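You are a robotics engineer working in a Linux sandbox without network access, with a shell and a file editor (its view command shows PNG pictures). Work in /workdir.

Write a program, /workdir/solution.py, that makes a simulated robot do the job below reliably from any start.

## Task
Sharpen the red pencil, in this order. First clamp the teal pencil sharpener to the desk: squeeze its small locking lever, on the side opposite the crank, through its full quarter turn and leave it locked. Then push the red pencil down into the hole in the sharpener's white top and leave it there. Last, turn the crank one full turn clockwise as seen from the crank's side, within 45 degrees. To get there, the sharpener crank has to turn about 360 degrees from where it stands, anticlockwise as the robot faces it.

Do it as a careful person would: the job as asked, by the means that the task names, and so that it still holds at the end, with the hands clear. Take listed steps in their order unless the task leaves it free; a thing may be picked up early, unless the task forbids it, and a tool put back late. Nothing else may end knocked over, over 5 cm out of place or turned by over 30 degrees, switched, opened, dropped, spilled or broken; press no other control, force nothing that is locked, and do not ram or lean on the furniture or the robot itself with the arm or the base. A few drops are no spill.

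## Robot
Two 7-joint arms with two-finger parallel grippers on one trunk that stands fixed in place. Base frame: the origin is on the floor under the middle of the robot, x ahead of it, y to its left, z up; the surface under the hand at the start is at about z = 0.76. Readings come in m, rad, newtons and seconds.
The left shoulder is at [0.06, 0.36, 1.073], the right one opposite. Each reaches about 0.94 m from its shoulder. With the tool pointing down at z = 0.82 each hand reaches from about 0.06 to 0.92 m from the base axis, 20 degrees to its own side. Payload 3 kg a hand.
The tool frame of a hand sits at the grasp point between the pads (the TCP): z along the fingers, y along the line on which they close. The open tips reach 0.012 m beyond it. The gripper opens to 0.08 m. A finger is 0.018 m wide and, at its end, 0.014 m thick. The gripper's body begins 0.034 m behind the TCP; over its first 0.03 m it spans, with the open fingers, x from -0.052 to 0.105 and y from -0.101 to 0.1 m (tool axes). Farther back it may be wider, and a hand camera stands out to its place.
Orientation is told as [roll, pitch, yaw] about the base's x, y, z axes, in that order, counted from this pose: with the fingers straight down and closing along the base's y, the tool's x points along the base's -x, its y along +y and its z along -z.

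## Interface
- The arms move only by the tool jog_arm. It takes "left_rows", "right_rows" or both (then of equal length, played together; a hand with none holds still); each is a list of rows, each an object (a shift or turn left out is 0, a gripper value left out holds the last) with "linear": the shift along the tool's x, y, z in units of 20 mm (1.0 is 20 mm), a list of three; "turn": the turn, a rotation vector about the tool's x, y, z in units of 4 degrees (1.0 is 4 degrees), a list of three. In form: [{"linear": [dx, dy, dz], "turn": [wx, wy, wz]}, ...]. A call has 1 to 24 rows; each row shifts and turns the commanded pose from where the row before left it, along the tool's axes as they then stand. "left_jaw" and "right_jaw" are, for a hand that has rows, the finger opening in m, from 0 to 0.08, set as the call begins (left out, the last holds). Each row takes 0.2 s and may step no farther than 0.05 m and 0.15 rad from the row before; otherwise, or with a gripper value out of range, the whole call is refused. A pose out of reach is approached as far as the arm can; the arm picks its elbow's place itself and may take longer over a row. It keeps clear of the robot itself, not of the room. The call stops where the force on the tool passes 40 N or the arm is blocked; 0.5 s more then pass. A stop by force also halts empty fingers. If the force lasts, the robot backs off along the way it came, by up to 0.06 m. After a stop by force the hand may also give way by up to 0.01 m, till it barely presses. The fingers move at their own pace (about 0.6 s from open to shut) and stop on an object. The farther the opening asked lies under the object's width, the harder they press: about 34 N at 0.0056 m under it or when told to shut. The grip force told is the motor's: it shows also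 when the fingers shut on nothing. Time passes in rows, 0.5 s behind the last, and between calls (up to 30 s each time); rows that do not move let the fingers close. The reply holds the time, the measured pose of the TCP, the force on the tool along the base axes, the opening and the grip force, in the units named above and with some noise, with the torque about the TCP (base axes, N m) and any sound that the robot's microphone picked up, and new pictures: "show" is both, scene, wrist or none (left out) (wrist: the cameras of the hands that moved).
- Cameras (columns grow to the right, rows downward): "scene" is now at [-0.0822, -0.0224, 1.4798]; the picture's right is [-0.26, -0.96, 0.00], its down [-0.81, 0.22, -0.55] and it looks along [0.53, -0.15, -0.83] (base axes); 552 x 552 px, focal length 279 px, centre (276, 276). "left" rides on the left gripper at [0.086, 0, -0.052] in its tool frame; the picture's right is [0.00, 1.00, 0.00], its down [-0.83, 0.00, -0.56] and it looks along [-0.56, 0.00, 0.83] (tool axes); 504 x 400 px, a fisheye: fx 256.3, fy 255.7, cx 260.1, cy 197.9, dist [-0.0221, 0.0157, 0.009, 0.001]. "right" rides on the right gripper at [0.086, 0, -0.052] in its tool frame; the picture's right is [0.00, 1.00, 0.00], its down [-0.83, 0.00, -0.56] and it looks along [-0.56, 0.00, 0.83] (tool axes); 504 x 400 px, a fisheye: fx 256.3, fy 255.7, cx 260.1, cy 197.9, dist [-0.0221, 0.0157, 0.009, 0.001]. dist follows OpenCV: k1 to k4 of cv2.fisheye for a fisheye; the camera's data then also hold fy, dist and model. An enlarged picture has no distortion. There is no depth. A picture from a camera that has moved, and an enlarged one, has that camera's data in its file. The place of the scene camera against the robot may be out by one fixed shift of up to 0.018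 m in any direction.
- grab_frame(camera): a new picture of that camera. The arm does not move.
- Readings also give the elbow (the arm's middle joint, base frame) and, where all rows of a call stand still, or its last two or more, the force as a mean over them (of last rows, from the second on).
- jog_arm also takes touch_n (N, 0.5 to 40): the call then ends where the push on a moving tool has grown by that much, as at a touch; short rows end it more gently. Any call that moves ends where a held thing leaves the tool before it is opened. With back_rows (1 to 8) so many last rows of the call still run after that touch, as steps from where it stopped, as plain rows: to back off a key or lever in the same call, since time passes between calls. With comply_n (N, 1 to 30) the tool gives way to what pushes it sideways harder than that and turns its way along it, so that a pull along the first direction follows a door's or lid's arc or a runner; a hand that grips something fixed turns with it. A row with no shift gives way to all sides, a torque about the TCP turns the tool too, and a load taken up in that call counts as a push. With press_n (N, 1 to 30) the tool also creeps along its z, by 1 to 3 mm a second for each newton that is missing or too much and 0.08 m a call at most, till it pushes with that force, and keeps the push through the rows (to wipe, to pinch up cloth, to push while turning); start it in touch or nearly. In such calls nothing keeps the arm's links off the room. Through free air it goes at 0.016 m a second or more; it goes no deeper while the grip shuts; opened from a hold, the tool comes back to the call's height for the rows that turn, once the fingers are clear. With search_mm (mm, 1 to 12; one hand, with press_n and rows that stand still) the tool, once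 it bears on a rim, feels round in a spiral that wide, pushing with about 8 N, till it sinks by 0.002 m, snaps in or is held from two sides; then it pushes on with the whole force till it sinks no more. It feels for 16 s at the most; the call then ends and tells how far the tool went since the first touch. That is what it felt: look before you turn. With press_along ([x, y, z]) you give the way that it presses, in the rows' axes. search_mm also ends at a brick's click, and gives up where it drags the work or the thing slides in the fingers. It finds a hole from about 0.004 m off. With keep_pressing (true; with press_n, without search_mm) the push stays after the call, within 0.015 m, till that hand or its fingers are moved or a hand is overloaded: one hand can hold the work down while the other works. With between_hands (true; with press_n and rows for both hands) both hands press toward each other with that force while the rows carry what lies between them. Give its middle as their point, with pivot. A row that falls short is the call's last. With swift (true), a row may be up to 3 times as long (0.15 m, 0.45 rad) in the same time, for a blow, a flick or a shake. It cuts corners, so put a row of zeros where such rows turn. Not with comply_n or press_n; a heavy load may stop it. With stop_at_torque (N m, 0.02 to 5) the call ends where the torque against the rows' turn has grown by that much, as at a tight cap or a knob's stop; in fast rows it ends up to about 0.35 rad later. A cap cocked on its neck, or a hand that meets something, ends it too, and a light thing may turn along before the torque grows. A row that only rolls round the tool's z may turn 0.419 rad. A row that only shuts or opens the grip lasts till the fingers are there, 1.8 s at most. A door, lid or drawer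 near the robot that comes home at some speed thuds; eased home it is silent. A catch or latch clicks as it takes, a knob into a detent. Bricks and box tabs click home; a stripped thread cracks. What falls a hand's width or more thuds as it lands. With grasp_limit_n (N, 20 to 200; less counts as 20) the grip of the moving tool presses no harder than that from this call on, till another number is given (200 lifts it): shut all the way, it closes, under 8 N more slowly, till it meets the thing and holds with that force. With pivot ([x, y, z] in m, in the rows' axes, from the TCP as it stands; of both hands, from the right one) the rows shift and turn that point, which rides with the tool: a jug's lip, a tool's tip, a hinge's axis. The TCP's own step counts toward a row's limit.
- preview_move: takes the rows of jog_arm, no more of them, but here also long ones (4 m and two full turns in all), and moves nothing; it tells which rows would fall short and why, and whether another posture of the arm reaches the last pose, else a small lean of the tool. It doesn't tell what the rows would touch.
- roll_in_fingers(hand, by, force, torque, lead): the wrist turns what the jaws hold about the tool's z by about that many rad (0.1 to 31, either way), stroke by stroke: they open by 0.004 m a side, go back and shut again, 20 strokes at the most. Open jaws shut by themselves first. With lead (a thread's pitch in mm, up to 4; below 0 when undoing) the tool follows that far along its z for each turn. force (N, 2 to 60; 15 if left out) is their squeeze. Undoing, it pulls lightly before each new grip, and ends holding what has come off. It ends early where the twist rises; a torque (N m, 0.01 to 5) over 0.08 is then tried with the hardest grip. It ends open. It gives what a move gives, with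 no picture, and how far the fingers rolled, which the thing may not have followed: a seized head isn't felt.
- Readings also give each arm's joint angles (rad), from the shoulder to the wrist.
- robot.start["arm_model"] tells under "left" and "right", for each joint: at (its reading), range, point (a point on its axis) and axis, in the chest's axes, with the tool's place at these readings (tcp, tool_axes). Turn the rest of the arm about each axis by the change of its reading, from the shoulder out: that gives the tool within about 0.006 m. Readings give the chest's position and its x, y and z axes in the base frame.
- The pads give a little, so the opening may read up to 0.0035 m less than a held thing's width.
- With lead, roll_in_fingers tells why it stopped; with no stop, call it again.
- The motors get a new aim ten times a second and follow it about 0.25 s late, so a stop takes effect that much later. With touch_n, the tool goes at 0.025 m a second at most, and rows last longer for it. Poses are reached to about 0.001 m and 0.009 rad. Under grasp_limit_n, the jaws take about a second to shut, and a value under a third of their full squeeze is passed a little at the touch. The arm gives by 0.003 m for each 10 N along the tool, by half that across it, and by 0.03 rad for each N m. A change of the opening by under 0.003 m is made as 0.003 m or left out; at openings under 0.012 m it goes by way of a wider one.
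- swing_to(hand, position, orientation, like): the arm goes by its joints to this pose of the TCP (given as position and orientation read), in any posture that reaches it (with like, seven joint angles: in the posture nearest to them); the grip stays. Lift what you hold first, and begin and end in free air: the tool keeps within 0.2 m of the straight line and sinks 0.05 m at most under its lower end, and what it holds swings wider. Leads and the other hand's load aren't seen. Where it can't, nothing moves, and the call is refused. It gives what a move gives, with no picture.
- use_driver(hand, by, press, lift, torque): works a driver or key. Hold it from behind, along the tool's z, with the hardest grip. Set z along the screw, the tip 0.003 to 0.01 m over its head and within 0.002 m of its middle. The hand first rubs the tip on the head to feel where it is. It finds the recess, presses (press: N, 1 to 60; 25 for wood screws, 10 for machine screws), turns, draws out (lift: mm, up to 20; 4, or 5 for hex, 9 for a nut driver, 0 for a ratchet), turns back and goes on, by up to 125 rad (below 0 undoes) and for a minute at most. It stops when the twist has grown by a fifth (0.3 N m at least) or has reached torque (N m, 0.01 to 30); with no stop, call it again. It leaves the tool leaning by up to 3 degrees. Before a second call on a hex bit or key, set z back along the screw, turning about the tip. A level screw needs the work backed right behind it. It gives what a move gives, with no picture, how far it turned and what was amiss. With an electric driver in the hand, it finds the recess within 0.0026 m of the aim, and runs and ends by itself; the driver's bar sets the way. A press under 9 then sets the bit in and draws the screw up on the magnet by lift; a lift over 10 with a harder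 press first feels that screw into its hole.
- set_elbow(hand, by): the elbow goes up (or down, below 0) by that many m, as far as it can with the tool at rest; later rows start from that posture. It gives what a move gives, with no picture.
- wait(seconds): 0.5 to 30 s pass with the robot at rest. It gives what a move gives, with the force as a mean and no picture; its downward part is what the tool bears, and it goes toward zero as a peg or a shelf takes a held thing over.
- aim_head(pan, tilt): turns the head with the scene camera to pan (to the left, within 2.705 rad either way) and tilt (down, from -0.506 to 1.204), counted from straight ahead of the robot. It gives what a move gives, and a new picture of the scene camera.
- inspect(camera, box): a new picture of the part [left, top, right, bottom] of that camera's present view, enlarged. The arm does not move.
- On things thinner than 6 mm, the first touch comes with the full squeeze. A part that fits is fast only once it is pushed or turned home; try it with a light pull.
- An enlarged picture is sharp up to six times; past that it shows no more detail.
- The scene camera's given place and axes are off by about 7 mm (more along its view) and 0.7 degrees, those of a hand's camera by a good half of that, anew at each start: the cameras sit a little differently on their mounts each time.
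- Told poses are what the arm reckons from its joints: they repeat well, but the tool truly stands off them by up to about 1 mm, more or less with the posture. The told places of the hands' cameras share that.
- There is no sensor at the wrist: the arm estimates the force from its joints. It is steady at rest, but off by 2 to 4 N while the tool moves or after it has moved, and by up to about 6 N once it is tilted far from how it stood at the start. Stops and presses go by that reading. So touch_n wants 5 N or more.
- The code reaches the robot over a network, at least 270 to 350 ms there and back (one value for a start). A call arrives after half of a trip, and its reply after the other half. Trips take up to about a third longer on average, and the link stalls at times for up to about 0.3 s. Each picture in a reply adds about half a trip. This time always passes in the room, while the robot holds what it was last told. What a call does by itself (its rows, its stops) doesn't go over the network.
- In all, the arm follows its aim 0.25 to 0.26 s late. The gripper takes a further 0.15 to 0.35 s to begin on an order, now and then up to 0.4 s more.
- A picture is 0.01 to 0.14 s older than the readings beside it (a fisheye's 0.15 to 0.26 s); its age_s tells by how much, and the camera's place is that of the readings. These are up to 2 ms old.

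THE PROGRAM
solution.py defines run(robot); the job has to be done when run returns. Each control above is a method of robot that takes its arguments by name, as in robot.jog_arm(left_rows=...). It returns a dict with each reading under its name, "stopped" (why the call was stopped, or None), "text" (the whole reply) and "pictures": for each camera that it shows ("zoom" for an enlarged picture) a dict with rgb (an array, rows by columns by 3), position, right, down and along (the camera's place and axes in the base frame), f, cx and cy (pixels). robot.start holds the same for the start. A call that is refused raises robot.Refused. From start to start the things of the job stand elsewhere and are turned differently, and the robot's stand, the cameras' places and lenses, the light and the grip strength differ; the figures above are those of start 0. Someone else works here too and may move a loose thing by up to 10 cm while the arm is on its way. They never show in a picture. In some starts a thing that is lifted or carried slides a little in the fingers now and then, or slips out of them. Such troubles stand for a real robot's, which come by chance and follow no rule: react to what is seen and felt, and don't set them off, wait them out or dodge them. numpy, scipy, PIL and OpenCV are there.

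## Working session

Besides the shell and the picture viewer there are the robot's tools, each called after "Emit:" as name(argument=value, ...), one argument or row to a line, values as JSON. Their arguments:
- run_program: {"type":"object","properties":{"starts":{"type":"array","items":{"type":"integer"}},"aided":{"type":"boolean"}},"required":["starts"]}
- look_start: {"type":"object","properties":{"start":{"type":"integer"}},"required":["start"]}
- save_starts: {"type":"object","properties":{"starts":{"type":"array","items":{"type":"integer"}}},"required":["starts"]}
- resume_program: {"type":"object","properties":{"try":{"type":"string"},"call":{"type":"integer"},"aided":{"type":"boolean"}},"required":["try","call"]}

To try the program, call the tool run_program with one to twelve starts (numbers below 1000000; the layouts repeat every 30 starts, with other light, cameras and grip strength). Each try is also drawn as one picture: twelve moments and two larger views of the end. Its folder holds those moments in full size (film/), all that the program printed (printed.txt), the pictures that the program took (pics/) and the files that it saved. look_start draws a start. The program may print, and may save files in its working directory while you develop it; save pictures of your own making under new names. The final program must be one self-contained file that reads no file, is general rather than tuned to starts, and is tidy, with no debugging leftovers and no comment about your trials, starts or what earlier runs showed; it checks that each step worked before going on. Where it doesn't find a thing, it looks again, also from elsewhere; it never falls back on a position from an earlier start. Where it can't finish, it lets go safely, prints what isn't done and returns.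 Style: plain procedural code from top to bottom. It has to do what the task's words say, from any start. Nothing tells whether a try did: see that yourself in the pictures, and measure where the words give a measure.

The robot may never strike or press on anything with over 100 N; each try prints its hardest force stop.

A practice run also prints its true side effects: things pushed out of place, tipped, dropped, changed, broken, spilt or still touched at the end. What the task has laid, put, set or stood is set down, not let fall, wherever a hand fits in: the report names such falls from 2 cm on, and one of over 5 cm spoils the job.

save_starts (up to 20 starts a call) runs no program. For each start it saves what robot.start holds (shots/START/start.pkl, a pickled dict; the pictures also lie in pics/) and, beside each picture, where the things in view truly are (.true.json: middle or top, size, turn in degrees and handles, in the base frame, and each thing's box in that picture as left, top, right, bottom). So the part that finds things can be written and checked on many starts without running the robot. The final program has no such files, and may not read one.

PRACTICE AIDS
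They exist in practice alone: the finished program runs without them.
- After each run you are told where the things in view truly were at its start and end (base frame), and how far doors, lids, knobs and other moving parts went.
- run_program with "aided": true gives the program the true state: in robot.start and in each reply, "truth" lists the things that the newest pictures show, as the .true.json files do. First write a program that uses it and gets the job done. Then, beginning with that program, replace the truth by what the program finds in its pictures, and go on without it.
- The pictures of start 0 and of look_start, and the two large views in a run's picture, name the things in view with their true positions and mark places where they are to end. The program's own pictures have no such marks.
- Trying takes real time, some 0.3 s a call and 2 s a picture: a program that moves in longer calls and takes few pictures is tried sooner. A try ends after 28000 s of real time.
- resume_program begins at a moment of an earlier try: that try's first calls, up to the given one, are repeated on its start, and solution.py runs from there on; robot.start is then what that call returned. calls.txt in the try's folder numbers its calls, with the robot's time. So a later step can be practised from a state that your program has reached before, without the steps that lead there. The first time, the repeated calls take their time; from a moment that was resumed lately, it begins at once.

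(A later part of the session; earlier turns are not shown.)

Emit:
run_program(
  starts=[380,381,382,383,384,385,386,387,388,389],
)

```text
start 380: the program ran to its end; ended at 462 s after 209 calls; force stops 0; side effects: none; picture: runs/051_start380/film.png
truly, at the start (base frame, m): suction lever middle [0.695, 0.015, 0.803], turned to 0.0 degrees (shut 0.0, open 90.0); coloured pencil middle [0.313, -0.198, 0.763], turned -63.0 degrees; sharpener hole top [0.657, -0.009, 0.845], turned -57.0 degrees; sharpener crank middle [0.613, -0.037, 0.851], turned to 0.0 degrees (shut 0.0, open 360.0); rubber stamp middle [0.72, -0.32, 0.799], turned -78.0 degrees; scribbled card middle [0.65, 0.21, 0.76], its own corners [[0.594, 0.259, 0.76], [0.633, 0.138, 0.76], [0.706, 0.161, 0.76], [0.667, 0.282, 0.76]], 100% lying open; reading record card middle [0.61, -0.395, 0.76], turned -90.0 degrees; dial middle [0.79, -0.21, 0.808], turned to 0.0 degrees (shut 0.0, open 355.0); pencil sharpener middle [0.657, -0.009, 0.82], turned -57.0 degrees; the mystery of the old mill cover middle [0.512, 0.418, 0.804], turned to -0.0 degrees (shut 0.0, open 178.0); reading timer middle [0.79, -0.21, 0.777], turned -90.0 degrees; paperback book middle [0.512, 0.418, 0.799], turned -49.0 degrees; shavings tray middle [0.651, 0.0, 0.789], turned -57.0 degrees; hattie and the kite cover middle [0.51, 0.416, 0.794], turned to -0.0 degrees (shut 0.0, open 178.0); paperback book middle [0.51, 0.416, 0.787], turned -49.0 degrees; paperback book middle [0.51, 0.416, 0.778], turned -49.0 degrees
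truly, at the end (base frame, m): suction lever middle [0.683, 0.033, 0.782], turned to 90.0 degrees (shut 0.0, open 90.0); coloured pencil middle [0.656, -0.016, 0.918], turned 78.0 degrees; sharpener hole top [0.657, -0.009, 0.845], turned -57.0 degrees; sharpener crank middle [0.611, -0.034, 0.85], turned to 349.9 degrees (shut 0.0, open 360.0); tied bunch of flowers middle [0.376, 0.608, 0.993], turned 0.0 degrees; the mystery of the old mill cover middle [0.512, 0.418, 0.804], turned to -0.0 degrees (shut 0.0, open 178.0); paperback book middle [0.512, 0.418, 0.799], turned -49.0 degrees; hattie and the kite cover middle [0.51, 0.416, 0.794], turned to -0.0 degrees (shut 0.0, open 178.0); paperback book middle [0.51, 0.416, 0.787], turned -49.0 degrees; paperback book middle [0.51, 0.416, 0.778], turned -49.0 degrees; puzzle club cover middle [0.509, 0.415, 0.775], turned to -0.0 degrees (shut 0.0, open 178.0); coloured pencil middle [0.43, -0.551, 0.763], turned 90.0 degrees; coloured pencil middle [0.5, -0.501, 0.763], turned 90.0 degrees; paperback book middle [0.509, 0.415, 0.772], turned -48.0 degrees; the lilac summer cover middle [0.508, 0.414, 0.769], turned to -0.0 degrees (shut 0.0, open 178.0); paperback book middle [0.507, 0.414, 0.764], turned -49.0 degrees
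truly, parts that move: suction lever turns from 0 (shut) to 90 (open) degrees: 0 at the start, 0 to 90 on the way, 90 at the end; sharpener crank turns from 0 (shut) to 360 (open) degrees: 0 at the start, 0 to 350.1 on the way, 349.9 at the end; dial turns from 0 (shut) to 355 (open) degrees: 0 at the start, 0 to 0 on the way, 0 at the end; the mystery of the old mill cover turns from 0 (shut) to 178 (open) degrees: -0 at the start, -0 to -0 on the way, -0 at the end; hattie and the kite cover turns from 0 (shut) to 178 (open) degrees: -0 at the start, -0 to -0 on the way, -0 at the end; puzzle club cover turns from 0 (shut) to 178 (open) degrees: -0 at the start, -0 to -0 on the way, -0 at the end; the lilac summer cover turns from 0 (shut) to 178 (open) degrees: -0 at the start, -0 to -0 on the way, -0 at the end; desk lamp switch slides from 0 (shut) to 2 (open) mm: -0 at the start, -0 to -0 on the way, -0 at the end
Done: the sharpener is clamped, the pencil is in and the crank has made its turn.

start 381: the program ran to its end; ended at 521 s after 225 calls; force stops 0; side effects: none; picture: runs/051_start381/film.png
truly, at the start (base frame, m): suction lever middle [0.688, 0.111, 0.803], turned to 0.0 degrees (shut 0.0, open 90.0); coloured pencil middle [0.335, -0.021, 0.763], turned 86.0 degrees; sharpener hole top [0.643, 0.109, 0.845], turned -87.0 degrees; sharpener crank middle [0.591, 0.107, 0.851], turned to 0.0 degrees (shut 0.0, open 360.0); the mystery of the old mill cover middle [0.462, 0.468, 0.804], turned to -0.0 degrees (shut 0.0, open 178.0); tied bunch of flowers middle [0.326, 0.658, 0.993], turned 0.0 degrees; paperback book middle [0.462, 0.468, 0.799], turned -49.0 degrees; hattie and the kite cover middle [0.46, 0.466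, 0.794], turned to -0.0 degrees (shut 0.0, open 178.0); dial middle [0.74, -0.16, 0.808], turned to 0.0 degrees (shut 0.0, open 355.0); paperback book middle [0.46, 0.466, 0.787], turned -49.0 degrees; rubber stamp middle [0.67, -0.27, 0.799], turned -78.0 degrees; paperback book middle [0.46, 0.466, 0.778], turned -49.0 degrees; puzzle club cover middle [0.459, 0.465, 0.775], turned to -0.0 degrees (shut 0.0, open 178.0); paperback book middle [0.459, 0.465, 0.772], turned -48.0 degrees; the lilac summer cover middle [0.458, 0.464, 0.769], turned to -0.0 degrees (shut 0.0, open 178.0); paperback book middle [0.457, 0.464, 0.764], turned -49.0 degrees
truly, at the end (base frame, m): coloured pencil middle [0.641, 0.104, 0.919], turned 73.0 degrees; sharpener hole top [0.643, 0.109, 0.845], turned -87.0 degrees; sharpener crank middle [0.591, 0.111, 0.85], turned to 347.7 degrees (shut 0.0, open 360.0); the mystery of the old mill cover middle [0.462, 0.468, 0.804], turned to -0.0 degrees (shut 0.0, open 178.0); coloured pencil middle [0.45, -0.451, 0.763], turned 90.0 degrees; paperback book middle [0.462, 0.468, 0.799], turned -49.0 degrees; coloured pencil middle [0.38, -0.501, 0.763], turned 90.0 degrees; hattie and the kite cover middle [0.46, 0.466, 0.794], turned to -0.0 degrees (shut 0.0, open 178.0); tied bunch of flowers middle [0.326, 0.658, 0.993], turned 0.0 degrees; paperback book middle [0.46, 0.466, 0.787], turned -49.0 degrees; paperback book middle [0.46, 0.466, 0.778], turned -49.0 degrees; puzzle club cover middle [0.459, 0.465, 0.775], turned to -0.0 degrees (shut 0.0, open 178.0); paperback book middle [0.459, 0.465, 0.772], turned -48.0 degrees; the lilac summer cover middle [0.458, 0.464, 0.769], turned to -0.0 degrees (shut 0.0, open 178.0); paperback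 book middle [0.457, 0.464, 0.764], turned -49.0 degrees; notepad middle [0.56, -0.49, 0.764], turned -88.0 degrees
truly, parts that move: suction lever turns from 0 (shut) to 90 (open) degrees: 0 at the start, 0 to 90 on the way, 90 at the end; sharpener crank turns from 0 (shut) to 360 (open) degrees: 0 at the start, -1.1 to 347.9 on the way, 347.7 at the end; the mystery of the old mill cover turns from 0 (shut) to 178 (open) degrees: -0 at the start, -0 to -0 on the way, -0 at the end; hattie and the kite cover turns from 0 (shut) to 178 (open) degrees: -0 at the start, -0 to -0 on the way, -0 at the end; dial turns from 0 (shut) to 355 (open) degrees: 0 at the start, 0 to 0 on the way, 0 at the end; puzzle club cover turns from 0 (shut) to 178 (open) degrees: -0 at the start, -0 to -0 on the way, -0 at the end; the lilac summer cover turns from 0 (shut) to 178 (open) degrees: -0 at the start, -0 to -0 on the way, -0 at the end; winding key turns from 0 (shut) to 1440 (open) degrees: -0 at the start, -0 to -0 on the way, -0 at the end
Setback: the pencil is no longer where it was
Done: the sharpener is clamped, the pencil is in and the crank has made its turn.

start 382: the program ran to its end; ended at 457 s after 205 calls; force stops 0; side effects: none; picture: runs/051_start382/film.png
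truly, at the start (base frame, m): suction lever middle [0.635, -0.026, 0.803], turned to 0.0 degrees (shut 0.0, open 90.0); coloured pencil middle [0.372, 0.054, 0.763], turned 36.0 degrees; sharpener hole top [0.605, -0.059, 0.845], turned -42.0 degrees; sharpener crank middle [0.57, -0.098, 0.851], turned to 0.0 degrees (shut 0.0, open 360.0); rubber stamp middle [0.67, -0.32, 0.799], turned -78.0 degrees; dial middle [0.74, -0.21, 0.808], turned to 0.0 degrees (shut 0.0, open 355.0); scribbled card middle [0.6, 0.21, 0.76], its own corners [[0.544, 0.259, 0.76], [0.583, 0.138, 0.76], [0.656, 0.161, 0.76], [0.617, 0.282, 0.76]], 100% lying open; reading record card middle [0.56, -0.395, 0.76], turned -90.0 degrees; reading timer middle [0.74, -0.21, 0.777], turned -90.0 degrees; the mystery of the old mill cover middle [0.462, 0.418, 0.804], turned to -0.0 degrees (shut 0.0, open 178.0); ink pad middle [0.734, -0.42, 0.767], turned 0.0 degrees; paperback book middle [0.462, 0.418, 0.799], turned -49.0 degrees; hattie and the kite cover middle [0.46, 0.416, 0.794], turned to -0.0 degrees (shut 0.0, open 178.0); house drawing middle [0.77, 0.39, 0.76], its own corners [[0.696, 0.495, 0.76], [0.696, 0.285, 0.76], [0.844, 0.285, 0.761], [0.844, 0.495, 0.76]], 100% lying open; pencil sharpener middle [0.605, -0.059, 0.82], turned -42.0 degrees; paperback book middle [0.46, 0.416, 0.787], turned -49.0 degrees
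truly, at the end (base frame, m): suction lever middle [0.619, -0.011, 0.782], turned to 90.0 degrees (shut 0.0, open 90.0); coloured pencil middle [0.609, -0.063, 0.919], turned 132.0 degrees; sharpener hole top [0.605, -0.059, 0.845], turned -42.0 degrees; sharpener crank middle [0.568, -0.095, 0.85], turned to 350.4 degrees (shut 0.0, open 360.0); tied bunch of flowers middle [0.326, 0.608, 0.993], turned 0.0 degrees; the mystery of the old mill cover middle [0.462, 0.418, 0.804], turned to -0.0 degrees (shut 0.0, open 178.0); paperback book middle [0.462, 0.418, 0.799], turned -49.0 degrees; hattie and the kite cover middle [0.46, 0.416, 0.794], turned to -0.0 degrees (shut 0.0, open 178.0); paperback book middle [0.46, 0.416, 0.787], turned -49.0 degrees; paperback book middle [0.46, 0.416, 0.778], turned -49.0 degrees; puzzle club cover middle [0.459, 0.415, 0.775], turned to -0.0 degrees (shut 0.0, open 178.0); paperback book middle [0.459, 0.415, 0.772], turned -48.0 degrees; coloured pencil middle [0.45, -0.501, 0.763], turned 90.0 degrees; the lilac summer cover middle [0.458, 0.414, 0.769], turned to -0.0 degrees (shut 0.0, open 178.0); paperback book middle [0.457, 0.414, 0.764], turned -49.0 degrees; coloured pencil middle [0.38, -0.551, 0.763], turned 90.0 degrees
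truly, parts that move: suction lever turns from 0 (shut) to 90 (open) degrees: 0 at the start, 0 to 90 on the way, 90 at the end; sharpener crank turns from 0 (shut) to 360 (open) degrees: 0 at the start, 0 to 350.5 on the way, 350.4 at the end; dial turns from 0 (shut) to 355 (open) degrees: 0 at the start, 0 to 0 on the way, 0 at the end; the mystery of the old mill cover turns from 0 (shut) to 178 (open) degrees: -0 at the start, -0 to -0 on the way, -0 at the end; hattie and the kite cover turns from 0 (shut) to 178 (open) degrees: -0 at the start, -0 to -0 on the way, -0 at the end; puzzle club cover turns from 0 (shut) to 178 (open) degrees: -0 at the start, -0 to -0 on the way, -0 at the end; the lilac summer cover turns from 0 (shut) to 178 (open) degrees: -0 at the start, -0 to -0 on the way, -0 at the end; desk lamp switch slides from 0 (shut) to 2 (open) mm: -0 at the start, -0 to -0 on the way, -0 at the end
Done: the sharpener is clamped, the pencil is in and the crank has made its turn.

start 383: the program ran to its end; ended at 559 s after 265 calls; force stops 0; side effects: none; picture: runs/051_start383/film.png
truly, at the start (base frame, m): suction lever middle [0.653, 0.107, 0.803], turned to 0.0 degrees (shut 0.0, open 90.0); coloured pencil middle [0.423, 0.129, 0.763], turned 50.0 degrees; sharpener hole top [0.627, 0.07, 0.845], turned -35.0 degrees; sharpener crank middle [0.597, 0.028, 0.851], turned to 0.0 degrees (shut 0.0, open 360.0); the mystery of the old mill cover middle [0.462, 0.518, 0.804], turned to -0.0 degrees (shut 0.0, open 178.0); scribbled card middle [0.6, 0.31, 0.76], its own corners [[0.544, 0.359, 0.76], [0.583, 0.238, 0.76], [0.656, 0.261, 0.76], [0.617, 0.382, 0.76]], 100% lying open; paperback book middle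 [0.462, 0.518, 0.799], turned -49.0 degrees; hattie and the kite cover middle [0.46, 0.516, 0.794], turned to -0.0 degrees (shut 0.0, open 178.0); paperback book middle [0.46, 0.516, 0.787], turned -49.0 degrees; rubber stamp middle [0.67, -0.22, 0.799], turned -78.0 degrees; dial middle [0.74, -0.11, 0.808], turned to 0.0 degrees (shut 0.0, open 355.0); paperback book middle [0.46, 0.516, 0.778], turned -49.0 degrees; puzzle club cover middle [0.459, 0.515, 0.775], turned to -0.0 degrees (shut 0.0, open 178.0); paperback book middle [0.459, 0.515, 0.772], turned -48.0 degrees; the lilac summer cover middle [0.458, 0.514, 0.769], turned to -0.0 degrees (shut 0.0, open 178.0); paperback book middle [0.457, 0.514, 0.764], turned -49.0 degrees
truly, at the end (base frame, m): suction lever middle [0.636, 0.119, 0.782], turned to 90.0 degrees (shut 0.0, open 90.0); coloured pencil middle [0.623, 0.065, 0.918], turned 52.0 degrees; sharpener hole top [0.627, 0.07, 0.845], turned -36.0 degrees; sharpener crank middle [0.593, 0.03, 0.85], turned to 350.3 degrees (shut 0.0, open 360.0); coloured pencil middle [0.38, -0.451, 0.763], turned 90.0 degrees; coloured pencil middle [0.45, -0.401, 0.763], turned 90.0 degrees; the mystery of the old mill cover middle [0.462, 0.518, 0.804], turned to -0.0 degrees (shut 0.0, open 178.0); paperback book middle [0.462, 0.518, 0.799], turned -49.0 degrees; hattie and the kite cover middle [0.46, 0.516, 0.794], turned to -0.0 degrees (shut 0.0, open 178.0); notepad middle [0.56, -0.44, 0.764], turned -88.0 degrees; paperback book middle [0.46, 0.516, 0.787], turned -49.0 degrees; paperback book middle [0.46, 0.516, 0.778], turned -49.0 degrees; felt board eraser middle [0.555, -0.56, 0.776], turned 8.0 degrees; paperback book middle [0.459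, 0.515, 0.772], turned -48.0 degrees; the lilac summer cover middle [0.458, 0.514, 0.769], turned to -0.0 degrees (shut 0.0, open 178.0); paperback book middle [0.457, 0.514, 0.764], turned -49.0 degrees
truly, parts that move: suction lever turns from 0 (shut) to 90 (open) degrees: 0 at the start, 0 to 90 on the way, 90 at the end; sharpener crank turns from 0 (shut) to 360 (open) degrees: 0 at the start, 0 to 350.4 on the way, 350.3 at the end; the mystery of the old mill cover turns from 0 (shut) to 178 (open) degrees: -0 at the start, -0 to -0 on the way, -0 at the end; hattie and the kite cover turns from 0 (shut) to 178 (open) degrees: -0 at the start, -0 to -0 on the way, -0 at the end; dial turns from 0 (shut) to 355 (open) degrees: 0 at the start, 0 to 0 on the way, 0 at the end; puzzle club cover turns from 0 (shut) to 178 (open) degrees: -0 at the start, -0 to -0 on the way, -0 at the end; the lilac summer cover turns from 0 (shut) to 178 (open) degrees: -0 at the start, -0 to -0 on the way, -0 at the end; winding key turns from 0 (shut) to 1440 (open) degrees: -0 at the start, -0 to -0 on the way, -0 at the end
Done: the sharpener is clamped, the pencil is in and the crank has made its turn.

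start 384: the program ran to its end; ended at 555 s after 256 calls; force stops 0; side effects: none; picture: runs/051_start384/film.png
truly, at the start (base frame, m): suction lever middle [0.656, -0.038, 0.803], turned to 0.0 degrees (shut 0.0, open 90.0); coloured pencil middle [0.374, -0.084, 0.763], turned -101.0 degrees; sharpener hole top [0.636, 0.002, 0.845], turned -154.0 degrees; sharpener crank middle [0.613, 0.049, 0.851], turned to 0.0 degrees (shut 0.0, open 360.0); the mystery of the old mill cover middle [0.462, 0.368, 0.804], turned to -0.0 degrees (shut 0.0, open 178.0); scribbled card middle [0.6, 0.16, 0.76], its own corners [[0.544, 0.209, 0.76], [0.583, 0.088, 0.76], [0.656, 0.111, 0.76], [0.617, 0.232, 0.76]], 100% lying open; paperback book middle [0.462, 0.368, 0.799], turned -49.0 degrees; hattie and the kite cover middle [0.46, 0.366, 0.794], turned to -0.0 degrees (shut 0.0, open 178.0); paperback book middle [0.46, 0.366, 0.787], turned -49.0 degrees; paperback book middle [0.46, 0.366, 0.778], turned -49.0 degrees; puzzle club cover middle [0.459, 0.365, 0.775], turned to -0.0 degrees (shut 0.0, open 178.0); paperback book middle [0.459, 0.365, 0.772], turned -48.0 degrees; the lilac summer cover middle [0.458, 0.364, 0.769], turned to -0.0 degrees (shut 0.0, open 178.0); pencil sharpener middle [0.636, 0.002, 0.82], turned -154.0 degrees; paperback book middle [0.457, 0.364, 0.764], turned -49.0 degrees; shavings tray middle [0.646, 0.007, 0.789], turned -154.0 degrees
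truly, at the end (base frame, m): suction lever middle [0.676, -0.028, 0.782], turned to 90.0 degrees (shut 0.0, open 90.0); coloured pencil middle [0.633, -0.001, 0.919], turned 50.0 degrees; sharpener hole top [0.636, 0.002, 0.845], turned -152.0 degrees; sharpener crank middle [0.611, 0.048, 0.85], turned to 363.8 degrees (shut 0.0, open 360.0); tied bunch of flowers middle [0.326, 0.558, 0.993], turned 0.0 degrees; the mystery of the old mill cover middle [0.462, 0.368, 0.804], turned to -0.0 degrees (shut 0.0, open 178.0); paperback book middle [0.462, 0.368, 0.799], turned -49.0 degrees; hattie and the kite cover middle [0.46, 0.366, 0.794], turned to -0.0 degrees (shut 0.0, open 178.0); paperback book middle [0.46, 0.366, 0.787], turned -49.0 degrees; paperback book middle [0.46, 0.366, 0.778], turned -49.0 degrees; puzzle club cover middle [0.459, 0.365, 0.775], turned to -0.0 degrees (shut 0.0, open 178.0); paperback book middle [0.459, 0.365, 0.772], turned -48.0 degrees; the lilac summer cover middle [0.458, 0.364, 0.769], turned to -0.0 degrees (shut 0.0, open 178.0); paperback book middle [0.457, 0.364, 0.764], turned -49.0 degrees; coloured pencil middle [0.45, -0.551, 0.763], turned 90.0 degrees; coloured pencil middle [0.38, -0.601, 0.763], turned 90.0 degrees
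truly, parts that move: suction lever turns from 0 (shut) to 90 (open) degrees: 0 at the start, 0 to 90 on the way, 90 at the end; sharpener crank turns from 0 (shut) to 360 (open) degrees: 0 at the start, 0 to 363.8 on the way, 363.8 at the end; the mystery of the old mill cover turns from 0 (shut) to 178 (open) degrees: -0 at the start, -0 to -0 on the way, -0 at the end; hattie and the kite cover turns from 0 (shut) to 178 (open) degrees: -0 at the start, -0 to -0 on the way, -0 at the end; puzzle club cover turns from 0 (shut) to 178 (open) degrees: -0 at the start, -0 to -0 on the way, -0 at the end; the lilac summer cover turns from 0 (shut) to 178 (open) degrees: -0 at the start, -0 to -0 on the way, -0 at the end; dial turns from 0 (shut) to 355 (open) degrees: 0 at the start, 0 to 0 on the way, 0 at the end; desk lamp switch slides from 0 (shut) to 2 (open) mm: -0 at the start, -0 to -0 on the way, -0 at the end
Done: the sharpener is clamped, the pencil is in and the crank has made its turn.

start 385: the program ran to its end; ended at 513 s after 231 calls; force stops 0; side effects: none; picture: runs/051_start385/film.png
truly, at the start (base frame, m): suction lever middle [0.643, -0.022, 0.803], turned to 0.0 degrees (shut 0.0, open 90.0); coloured pencil middle [0.365, 0.05, 0.763], turned -162.0 degrees; sharpener hole top [0.679, 0.005, 0.845], turned 126.0 degrees; sharpener crank middle [0.721, 0.036, 0.851], turned to 0.0 degrees (shut 0.0, open 360.0); pencil sharpener middle [0.679, 0.005, 0.82], turned 126.0 degrees; scribbled card middle [0.65, 0.26, 0.76], its own corners [[0.594, 0.309, 0.76], [0.633, 0.188, 0.76], [0.706, 0.211, 0.76], [0.667, 0.332, 0.76]], 100% lying open; shavings tray middle [0.686, -0.004, 0.789], turned 126.0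 degrees; the mystery of the old mill cover middle [0.512, 0.468, 0.804], turned to -0.0 degrees (shut 0.0, open 178.0); reading record card middle [0.61, -0.345, 0.76], turned -90.0 degrees; paperback book middle [0.512, 0.468, 0.799], turned -49.0 degrees; rubber stamp middle [0.72, -0.27, 0.799], turned -78.0 degrees; hattie and the kite cover middle [0.51, 0.466, 0.794], turned to -0.0 degrees (shut 0.0, open 178.0); paperback book middle [0.51, 0.466, 0.787], turned -49.0 degrees
truly, at the end (base frame, m): suction lever middle [0.656, -0.039, 0.782], turned to 90.0 degrees (shut 0.0, open 90.0); coloured pencil middle [0.674, 0.007, 0.919], turned -25.0 degrees; sharpener hole top [0.679, 0.005, 0.845], turned 127.0 degrees; sharpener crank middle [0.722, 0.034, 0.85], turned to 352.9 degrees (shut 0.0, open 360.0); coloured pencil middle [0.43, -0.501, 0.763], turned 90.0 degrees; tied bunch of flowers middle [0.376, 0.658, 0.993], turned 0.0 degrees; the mystery of the old mill cover middle [0.512, 0.468, 0.804], turned to -0.0 degrees (shut 0.0, open 178.0); coloured pencil middle [0.5, -0.451, 0.763], turned 90.0 degrees; paperback book middle [0.512, 0.468, 0.799], turned -49.0 degrees; hattie and the kite cover middle [0.51, 0.466, 0.794], turned to -0.0 degrees (shut 0.0, open 178.0); paperback book middle [0.51, 0.466, 0.787], turned -49.0 degrees; paperback book middle [0.51, 0.466, 0.778], turned -49.0 degrees; puzzle club cover middle [0.509, 0.465, 0.775], turned to -0.0 degrees (shut 0.0, open 178.0); paperback book middle [0.509, 0.465, 0.772], turned -48.0 degrees; the lilac summer cover middle [0.508, 0.464, 0.769], turned to -0.0 degrees (shut 0.0, open 178.0); paperback book middle [0.507, 0.464, 0.764], turned -49.0 degrees
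truly, parts that move: suction lever turns from 0 (shut) to 90 (open) degrees: 0 at the start, 0 to 90 on the way, 90 at the end; sharpener crank turns from 0 (shut) to 360 (open) degrees: 0 at the start, 0 to 353 on the way, 352.9 at the end; the mystery of the old mill cover turns from 0 (shut) to 178 (open) degrees: -0 at the start, -0 to -0 on the way, -0 at the end; hattie and the kite cover turns from 0 (shut) to 178 (open) degrees: -0 at the start, -0 to -0 on the way, -0 at the end; puzzle club cover turns from 0 (shut) to 178 (open) degrees: -0 at the start, -0 to -0 on the way, -0 at the end; the lilac summer cover turns from 0 (shut) to 178 (open) degrees: -0 at the start, -0 to -0 on the way, -0 at the end; dial turns from 0 (shut) to 355 (open) degrees: 0 at the start, 0 to 0 on the way, 0 at the end; desk lamp switch slides from 0 (shut) to 2 (open) mm: -0 at the start, -0 to -0 on the way, -0 at the end
Setback: the sharpener is no longer where it was
Done: the sharpener is clamped, the pencil is in and the crank has made its turn.

start 386: the program ran to its end; ended at 627 s after 270 calls; force stops 0; side effects: none; picture: runs/051_start386/film.png
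truly, at the start (base frame, m): suction lever middle [0.604, 0.005, 0.803], turned to 0.0 degrees (shut 0.0, open 90.0); coloured pencil middle [0.326, -0.246, 0.763], turned 73.0 degrees; sharpener hole top [0.634, 0.038, 0.845], turned 138.0 degrees; sharpener crank middle [0.669, 0.077, 0.851], turned to 0.0 degrees (shut 0.0, open 360.0); rubber stamp middle [0.67, -0.27, 0.799], turned -78.0 degrees; reading record card middle [0.56, -0.345, 0.76], turned -90.0 degrees; scribbled card middle [0.6, 0.26, 0.76], its own corners [[0.544, 0.309, 0.76], [0.583, 0.188, 0.76], [0.656, 0.211, 0.76], [0.617, 0.332, 0.76]], 100% lying open; dial middle [0.74, -0.16, 0.808], turned to 0.0 degrees (shut 0.0, open 355.0); ink pad middle [0.734, -0.37, 0.767], turned 0.0 degrees; reading timer middle [0.74, -0.16, 0.777], turned -90.0 degrees; coin middle [0.68, -0.46, 0.761], turned 0.0 degrees; ink pad lid middle [0.81, -0.37, 0.772], turned to 180.0 degrees (shut 0.0, open 180.0); pencil sharpener middle [0.634, 0.038, 0.82], turned 138.0 degrees; notepad middle [0.56, -0.49, 0.764], turned -88.0 degrees; coin middle [0.72, -0.485, 0.761], turned 30.0 degrees; the mystery of the old mill cover middle [0.462, 0.468, 0.804], turned to -0.0 degrees (shut 0.0, open 178.0)
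truly, at the end (base frame, m): suction lever middle [0.63, -0.013, 0.782], turned to 90.0 degrees (shut 0.0, open 90.0); coloured pencil middle [0.635, 0.04, 0.919], turned -66.0 degrees; sharpener hole top [0.637, 0.036, 0.845], turned 146.0 degrees; sharpener crank middle [0.668, 0.078, 0.85], turned to 356.0 degrees (shut 0.0, open 360.0); the mystery of the old mill cover middle [0.462, 0.468, 0.804], turned to -0.0 degrees (shut 0.0, open 178.0); coloured pencil middle [0.45, -0.451, 0.763], turned 90.0 degrees; paperback book middle [0.462, 0.468, 0.799], turned -49.0 degrees; coloured pencil middle [0.38, -0.501, 0.763], turned 90.0 degrees; hattie and the kite cover middle [0.46, 0.466, 0.794], turned to -0.0 degrees (shut 0.0, open 178.0); tied bunch of flowers middle [0.326, 0.658, 0.993], turned 0.0 degrees; paperback book middle [0.46, 0.466, 0.787], turned -49.0 degrees; paperback book middle [0.46, 0.466, 0.778], turned -49.0 degrees; puzzle club cover middle [0.459, 0.465, 0.775], turned to -0.0 degrees (shut 0.0, open 178.0); paperback book middle [0.459, 0.465, 0.772], turned -48.0 degrees; the lilac summer cover middle [0.458, 0.464, 0.769], turned to -0.0 degrees (shut 0.0, open 178.0); paperback book middle [0.457, 0.464, 0.764], turned -49.0 degrees
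truly, parts that move: suction lever turns from 0 (shut) to 90 (open) degrees: 0 at the start, 0 to 90 on the way, 90 at the end; sharpener crank turns from 0 (shut) to 360 (open) degrees: 0 at the start, 0 to 356.1 on the way, 356 at the end; dial turns from 0 (shut) to 355 (open) degrees: 0 at the start, 0 to 0 on the way, 0 at the end; ink pad lid turns from 0 (shut) to 180 (open) degrees: 180 at the start, 180 to 180 on the way, 180 at the end; the mystery of the old mill cover turns from 0 (shut) to 178 (open) degrees: -0 at the start, -0 to -0 on the way, -0 at the end; music box lid turns from 0 (shut) to 100 (open) degrees: -0 at the start, -0 to -0 on the way, -0 at the end; hattie and the kite cover turns from 0 (shut) to 178 (open) degrees: -0 at the start, -0 to -0 on the way, -0 at the end; puzzle club cover turns from 0 (shut) to 178 (open) degrees: -0 at the start, -0 to -0 on the way, -0 at the end
Setback: the sharpener is no longer where it was
Setback: the pencil is no longer where it was
Setback: the left arm was stopped on its way: stopped in row 6 (left hand): the held thing left the tool; the commanded pose is now the measured one
Done: the sharpener is clamped, the pencil is in and the crank has made its turn.

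start 387: the program ran to its end; ended at 530 s after 232 calls; force stops 0; side effects: none; picture: runs/051_start387/film.png
truly, at the start (base frame, m): suction lever middle [0.619, 0.02, 0.803], turned to 0.0 degrees (shut 0.0, open 90.0); coloured pencil middle [0.31, -0.078, 0.763], turned 61.0 degrees; sharpener hole top [0.653, -0.009, 0.845], turned 49.0 degrees; sharpener crank middle [0.692, -0.043, 0.851], turned to 0.0 degrees (shut 0.0, open 360.0); scribbled card middle [0.65, 0.26, 0.76], its own corners [[0.594, 0.309, 0.76], [0.633, 0.188, 0.76], [0.706, 0.211, 0.76], [0.667, 0.332, 0.76]], 100% lying open; the mystery of the old mill cover middle [0.512, 0.468, 0.804], turned to -0.0 degrees (shut 0.0, open 178.0); paperback book middle [0.512, 0.468, 0.799], turned -49.0 degrees; pencil sharpener middle [0.653, -0.009, 0.82], turned 49.0 degrees; hattie and the kite cover middle [0.51, 0.466, 0.794], turned to -0.0 degrees (shut 0.0, open 178.0); paperback book middle [0.51, 0.466, 0.787], turned -49.0 degrees; paperback book middle [0.51, 0.466, 0.778], turned -49.0 degrees; rubber stamp middle [0.72, -0.27, 0.799], turned -78.0 degrees; puzzle club cover middle [0.509, 0.465, 0.775], turned to -0.0 degrees (shut 0.0, open 178.0); paperback book middle [0.509, 0.465, 0.772], turned -48.0 degrees; the lilac summer cover middle [0.508, 0.464, 0.769], turned to -0.0 degrees (shut 0.0, open 178.0); reading record card middle [0.61, -0.345, 0.76], turned -90.0 degrees
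truly, at the end (base frame, m): suction lever middle [0.578, 0.023, 0.782], turned to 90.0 degrees (shut 0.0, open 90.0); coloured pencil middle [0.611, -0.011, 0.919], turned 15.0 degrees; sharpener hole top [0.616, -0.009, 0.845], turned 25.0 degrees; sharpener crank middle [0.639, -0.056, 0.85], turned to 364.0 degrees (shut 0.0, open 360.0); coloured pencil middle [0.43, -0.501, 0.763], turned 90.0 degrees; tied bunch of flowers middle [0.376, 0.658, 0.993], turned 0.0 degrees; coloured pencil middle [0.5, -0.451, 0.763], turned 90.0 degrees; the mystery of the old mill cover middle [0.512, 0.468, 0.804], turned to -0.0 degrees (shut 0.0, open 178.0); paperback book middle [0.512, 0.468, 0.799], turned -49.0 degrees; hattie and the kite cover middle [0.51, 0.466, 0.794], turned to -0.0 degrees (shut 0.0, open 178.0); paperback book middle [0.51, 0.466, 0.787], turned -49.0 degrees; paperback book middle [0.51, 0.466, 0.778], turned -49.0 degrees; puzzle club cover middle [0.509, 0.465, 0.775], turned to -0.0 degrees (shut 0.0, open 178.0); paperback book middle [0.509, 0.465, 0.772], turned -48.0 degrees; the lilac summer cover middle [0.508, 0.464, 0.769], turned to -0.0 degrees (shut 0.0, open 178.0); paperback book middle [0.507, 0.464, 0.764], turned -49.0 degrees
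truly, parts that move: suction lever turns from 0 (shut) to 90 (open) degrees: 0 at the start, 0 to 90 on the way, 90 at the end; sharpener crank turns from 0 (shut) to 360 (open) degrees: 0 at the start, -0.1 to 364 on the way, 364 at the end; the mystery of the old mill cover turns from 0 (shut) to 178 (open) degrees: -0 at the start, -0 to -0 on the way, -0 at the end; hattie and the kite cover turns from 0 (shut) to 178 (open) degrees: -0 at the start, -0 to -0 on the way, -0 at the end; puzzle club cover turns from 0 (shut) to 178 (open) degrees: -0 at the start, -0 to -0 on the way, -0 at the end; the lilac summer cover turns from 0 (shut) to 178 (open) degrees: -0 at the start, -0 to -0 on the way, -0 at the end; dial turns from 0 (shut) to 355 (open) degrees: 0 at the start, 0 to 0 on the way, 0 at the end; desk lamp switch slides from 0 (shut) to 2 (open) mm: -0 at the start, -0 to -0 on the way, -0 at the end
Done: the sharpener is clamped, the pencil is in and the crank has made its turn.

start 388: the program ran to its end; ended at 463 s after 209 calls; force stops 0; side effects: none; picture: runs/051_start388/film.png
truly, at the start (base frame, m): suction lever middle [0.647, 0.087, 0.803], turned to 0.0 degrees (shut 0.0, open 90.0); coloured pencil middle [0.298, 0.0, 0.763], turned -59.0 degrees; sharpener hole top [0.636, 0.044, 0.845], turned -15.0 degrees; sharpener crank middle [0.623, -0.006, 0.851], turned to 0.0 degrees (shut 0.0, open 360.0); scribbled card middle [0.6, 0.26, 0.76], its own corners [[0.544, 0.309, 0.76], [0.583, 0.188, 0.76], [0.656, 0.211, 0.76], [0.617, 0.332, 0.76]], 100% lying open; the mystery of the old mill cover middle [0.462, 0.468, 0.804], turned to -0.0 degrees (shut 0.0, open 178.0); paperback book middle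 [0.462, 0.468, 0.799], turned -49.0 degrees; hattie and the kite cover middle [0.46, 0.466, 0.794], turned to -0.0 degrees (shut 0.0, open 178.0); pencil sharpener middle [0.636, 0.044, 0.82], turned -15.0 degrees; paperback book middle [0.46, 0.466, 0.787], turned -49.0 degrees; dial middle [0.74, -0.16, 0.808], turned to 0.0 degrees (shut 0.0, open 355.0); paperback book middle [0.46, 0.466, 0.778], turned -49.0 degrees; puzzle club cover middle [0.459, 0.465, 0.775], turned to -0.0 degrees (shut 0.0, open 178.0); paperback book middle [0.459, 0.465, 0.772], turned -48.0 degrees; the lilac summer cover middle [0.458, 0.464, 0.769], turned to -0.0 degrees (shut 0.0, open 178.0); paperback book middle [0.457, 0.464, 0.764], turned -49.0 degrees
truly, at the end (base frame, m): suction lever middle [0.627, 0.093, 0.782], turned to 90.0 degrees (shut 0.0, open 90.0); coloured pencil middle [0.637, 0.044, 0.919], turned 99.0 degrees; sharpener hole top [0.636, 0.044, 0.845], turned -14.0 degrees; sharpener crank middle [0.623, -0.006, 0.851], turned to 358.6 degrees (shut 0.0, open 360.0); the mystery of the old mill cover middle [0.462, 0.468, 0.804], turned to -0.0 degrees (shut 0.0, open 178.0); coloured pencil middle [0.45, -0.451, 0.763], turned 90.0 degrees; coloured pencil middle [0.38, -0.501, 0.763], turned 90.0 degrees; paperback book middle [0.462, 0.468, 0.799], turned -49.0 degrees; hattie and the kite cover middle [0.46, 0.466, 0.794], turned to -0.0 degrees (shut 0.0, open 178.0); tied bunch of flowers middle [0.326, 0.658, 0.993], turned 0.0 degrees; paperback book middle [0.46, 0.466, 0.787], turned -49.0 degrees; paperback book middle [0.46, 0.466, 0.778], turned -49.0 degrees; puzzle club cover middle [0.459, 0.465, 0.775], turned to -0.0 degrees (shut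 0.0, open 178.0); paperback book middle [0.459, 0.465, 0.772], turned -48.0 degrees; the lilac summer cover middle [0.458, 0.464, 0.769], turned to -0.0 degrees (shut 0.0, open 178.0); paperback book middle [0.457, 0.464, 0.764], turned -49.0 degrees
truly, parts that move: suction lever turns from 0 (shut) to 90 (open) degrees: 0 at the start, 0 to 90 on the way, 90 at the end; sharpener crank turns from 0 (shut) to 360 (open) degrees: 0 at the start, 0 to 358.6 on the way, 358.6 at the end; the mystery of the old mill cover turns from 0 (shut) to 178 (open) degrees: -0 at the start, -0 to -0 on the way, -0 at the end; hattie and the kite cover turns from 0 (shut) to 178 (open) degrees: -0 at the start, -0 to -0 on the way, -0 at the end; dial turns from 0 (shut) to 355 (open) degrees: 0 at the start, 0 to 0 on the way, 0 at the end; puzzle club cover turns from 0 (shut) to 178 (open) degrees: -0 at the start, -0 to -0 on the way, -0 at the end; the lilac summer cover turns from 0 (shut) to 178 (open) degrees: -0 at the start, -0 to -0 on the way, -0 at the end; winding key turns from 0 (shut) to 1440 (open) degrees: -0 at the start, -0 to -0 on the way, -0 at the end
Done: the sharpener is clamped, the pencil is in and the crank has made its turn.

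start 389: the program ran to its end; ended at 642 s after 262 calls; force stops 0; side effects: none; picture: runs/051_start389/film.png
truly, at the start (base frame, m): suction lever middle [0.604, 0.039, 0.803], turned to 0.0 degrees (shut 0.0, open 90.0); coloured pencil middle [0.406, -0.091, 0.763], turned -128.0 degrees; sharpener hole top [0.649, 0.038, 0.845], turned 89.0 degrees; sharpener crank middle [0.701, 0.037, 0.851], turned to 0.0 degrees (shut 0.0, open 360.0); rubber stamp middle [0.67, -0.27, 0.799], turned -78.0 degrees; dial middle [0.74, -0.16, 0.808], turned to 0.0 degrees (shut 0.0, open 355.0); reading timer middle [0.74, -0.16, 0.777], turned -90.0 degrees; reading record card middle [0.56, -0.345, 0.76], turned -90.0 degrees; ink pad middle [0.734, -0.37, 0.767], turned 0.0 degrees; ink pad lid middle [0.81, -0.37, 0.772], turned to 180.0 degrees (shut 0.0, open 180.0); sponge middle [0.86, -0.18, 0.776]; pencil sharpener middle [0.649, 0.038, 0.82], turned 89.0 degrees; coin middle [0.68, -0.46, 0.761], turned 0.0 degrees; coloured pencil middle [0.931, -0.299, 0.828], turned 89.0 degrees; coloured pencil middle [0.94, -0.298, 0.828], turned 90.0 degrees; shavings tray middle [0.649, 0.027, 0.789], turned 89.0 degrees
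truly, at the end (base frame, m): suction lever middle [0.565, 0.017, 0.782], turned to 90.0 degrees (shut 0.0, open 90.0); coloured pencil middle [0.611, 0.037, 0.919], turned -156.0 degrees; sharpener hole top [0.611, 0.038, 0.845], turned 89.0 degrees; sharpener crank middle [0.663, 0.033, 0.85], turned to 350.9 degrees (shut 0.0, open 360.0); the mystery of the old mill cover middle [0.462, 0.468, 0.804], turned to -0.0 degrees (shut 0.0, open 178.0); coloured pencil middle [0.45, -0.451, 0.763], turned 90.0 degrees; paperback book middle [0.462, 0.468, 0.799], turned -49.0 degrees; coloured pencil middle [0.38, -0.501, 0.763], turned 90.0 degrees; hattie and the kite cover middle [0.46, 0.466, 0.794], turned to -0.0 degrees (shut 0.0, open 178.0); tied bunch of flowers middle [0.326, 0.658, 0.993], turned 0.0 degrees; paperback book middle [0.46, 0.466, 0.787], turned -49.0 degrees; paperback book middle [0.46, 0.466, 0.778], turned -49.0 degrees; puzzle club cover middle [0.459, 0.465, 0.775], turned to -0.0 degrees (shut 0.0, open 178.0); paperback book middle [0.459, 0.465, 0.772], turned -48.0 degrees; the lilac summer cover middle [0.458, 0.464, 0.769], turned to -0.0 degrees (shut 0.0, open 178.0); paperback book middle [0.457, 0.464, 0.764], turned -49.0 degrees
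truly, parts that move: suction lever turns from 0 (shut) to 90 (open) degrees: 0 at the start, 0 to 90 on the way, 90 at the end; sharpener crank turns from 0 (shut) to 360 (open) degrees: 0 at the start, -3.2 to 351 on the way, 350.9 at the end; dial turns from 0 (shut) to 355 (open) degrees: 0 at the start, 0 to 0 on the way, 0 at the end; ink pad lid turns from 0 (shut) to 180 (open) degrees: 180 at the start, 180 to 180 on the way, 180 at the end; the mystery of the old mill cover turns from 0 (shut) to 178 (open) degrees: -0 at the start, -0 to -0 on the way, -0 at the end; hattie and the kite cover turns from 0 (shut) to 178 (open) degrees: -0 at the start, -0 to -0 on the way, -0 at the end; puzzle club cover turns from 0 (shut) to 178 (open) degrees: -0 at the start, -0 to -0 on the way, -0 at the end; the lilac summer cover turns from 0 (shut) to 178 (open) degrees: -0 at the start, -0 to -0 on the way, -0 at the end
Setback: the left arm was stopped on its way: stopped in row 24 (left hand): the held thing left the tool; the commanded pose is now the measured one
Done: the sharpener is clamped, the pencil is in and the crank has made its turn.
```

```bash
cd /workdir && md5sum solution.py runs/049_start360/solution.py runs/050_start372/solution.py runs/051_start389/solution.py; head -5 runs/051_start389/calls.txt; for d in runs/049_* runs/050_* runs/051_*; do echo "$d: $(grep -c 'left the tool' $d/printed.txt) slips, $(grep -c 'no longer where' $d/printed.txt) moved, $(grep -c '^Done' $d/printed.txt) done"; done; grep -n -i -E "truth|open\(|imwrite|pickle|\bstart [0-9]|trial|debug|TODO" solution.py
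```

```text
1d4e34a8f9bb377416a18cceec20dfc6  solution.py
1d4e34a8f9bb377416a18cceec20dfc6  runs/049_start360/solution.py
1d4e34a8f9bb377416a18cceec20dfc6  runs/050_start372/solution.py
1d4e34a8f9bb377416a18cceec20dfc6  runs/051_start389/solution.py
1 2.7 s jog_arm
2 6.1 s jog_arm
3 7.5 s aim_head
4 11.1 s jog_arm
5 11.5 s grab_frame
runs/049_start360: 0 slips, 0 moved, 1 done
runs/049_start361: 0 slips, 0 moved, 1 done
runs/049_start362: 0 slips, 0 moved, 1 done
runs/049_start363: 0 slips, 1 moved, 1 done
runs/049_start364: 0 slips, 0 moved, 1 done
runs/049_start365: 0 slips, 0 moved, 1 done
runs/049_start366: 0 slips, 0 moved, 1 done
runs/049_start367: 0 slips, 0 moved, 1 done
runs/049_start368: 0 slips, 0 moved, 1 done
runs/049_start369: 1 slips, 0 moved, 1 done
runs/050_start370: 0 slips, 0 moved, 1 done
runs/050_start371: 0 slips, 1 moved, 1 done
runs/050_start372: 2 slips, 0 moved, 1 done
runs/050_start373: 0 slips, 0 moved, 1 done
runs/050_start374: 0 slips, 0 moved, 1 done
runs/050_start375: 0 slips, 1 moved, 1 done
runs/050_start376: 0 slips, 0 moved, 1 done
runs/050_start377: 0 slips, 0 moved, 1 done
runs/050_start378: 0 slips, 0 moved, 1 done
runs/050_start379: 0 slips, 0 moved, 1 done
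runs/051_start380: 0 slips, 0 moved, 1 done
runs/051_start381: 0 slips, 1 moved, 1 done
runs/051_start382: 0 slips, 0 moved, 1 done
runs/051_start383: 0 slips, 0 moved, 1 done
runs/051_start384: 0 slips, 0 moved, 1 done
runs/051_start385: 0 slips, 1 moved, 1 done
runs/051_start386: 1 slips, 2 moved, 1 done
runs/051_start387: 0 slips, 0 moved, 1 done
runs/051_start388: 0 slips, 0 moved, 1 done
runs/051_start389: 1 slips, 0 moved, 1 done
1012:            trial = supposing(s)
1013:            fit_sharpener(trial, pictures, 0.003, 0.04, loose * np.arange(-180, 181, 12))
1014:            fit_sharpener(trial, pictures, 0.0015, 0.015, loose * np.arange(-12, 13, 3), True)
1015:            fit_lever_and_crank(trial, pictures)
1016:            fit_sharpener(trial, pictures, 0.0008, 0.005, loose * np.arange(-3, 4), True)
1017:            qualities = [sighting(trial, picture, 0.003)[0] for picture in pictures]
1018:            moved = np.linalg.norm((trial["sharpener"] - s["sharpener"])[:3, 3])
1020:                s.update(trial)
```

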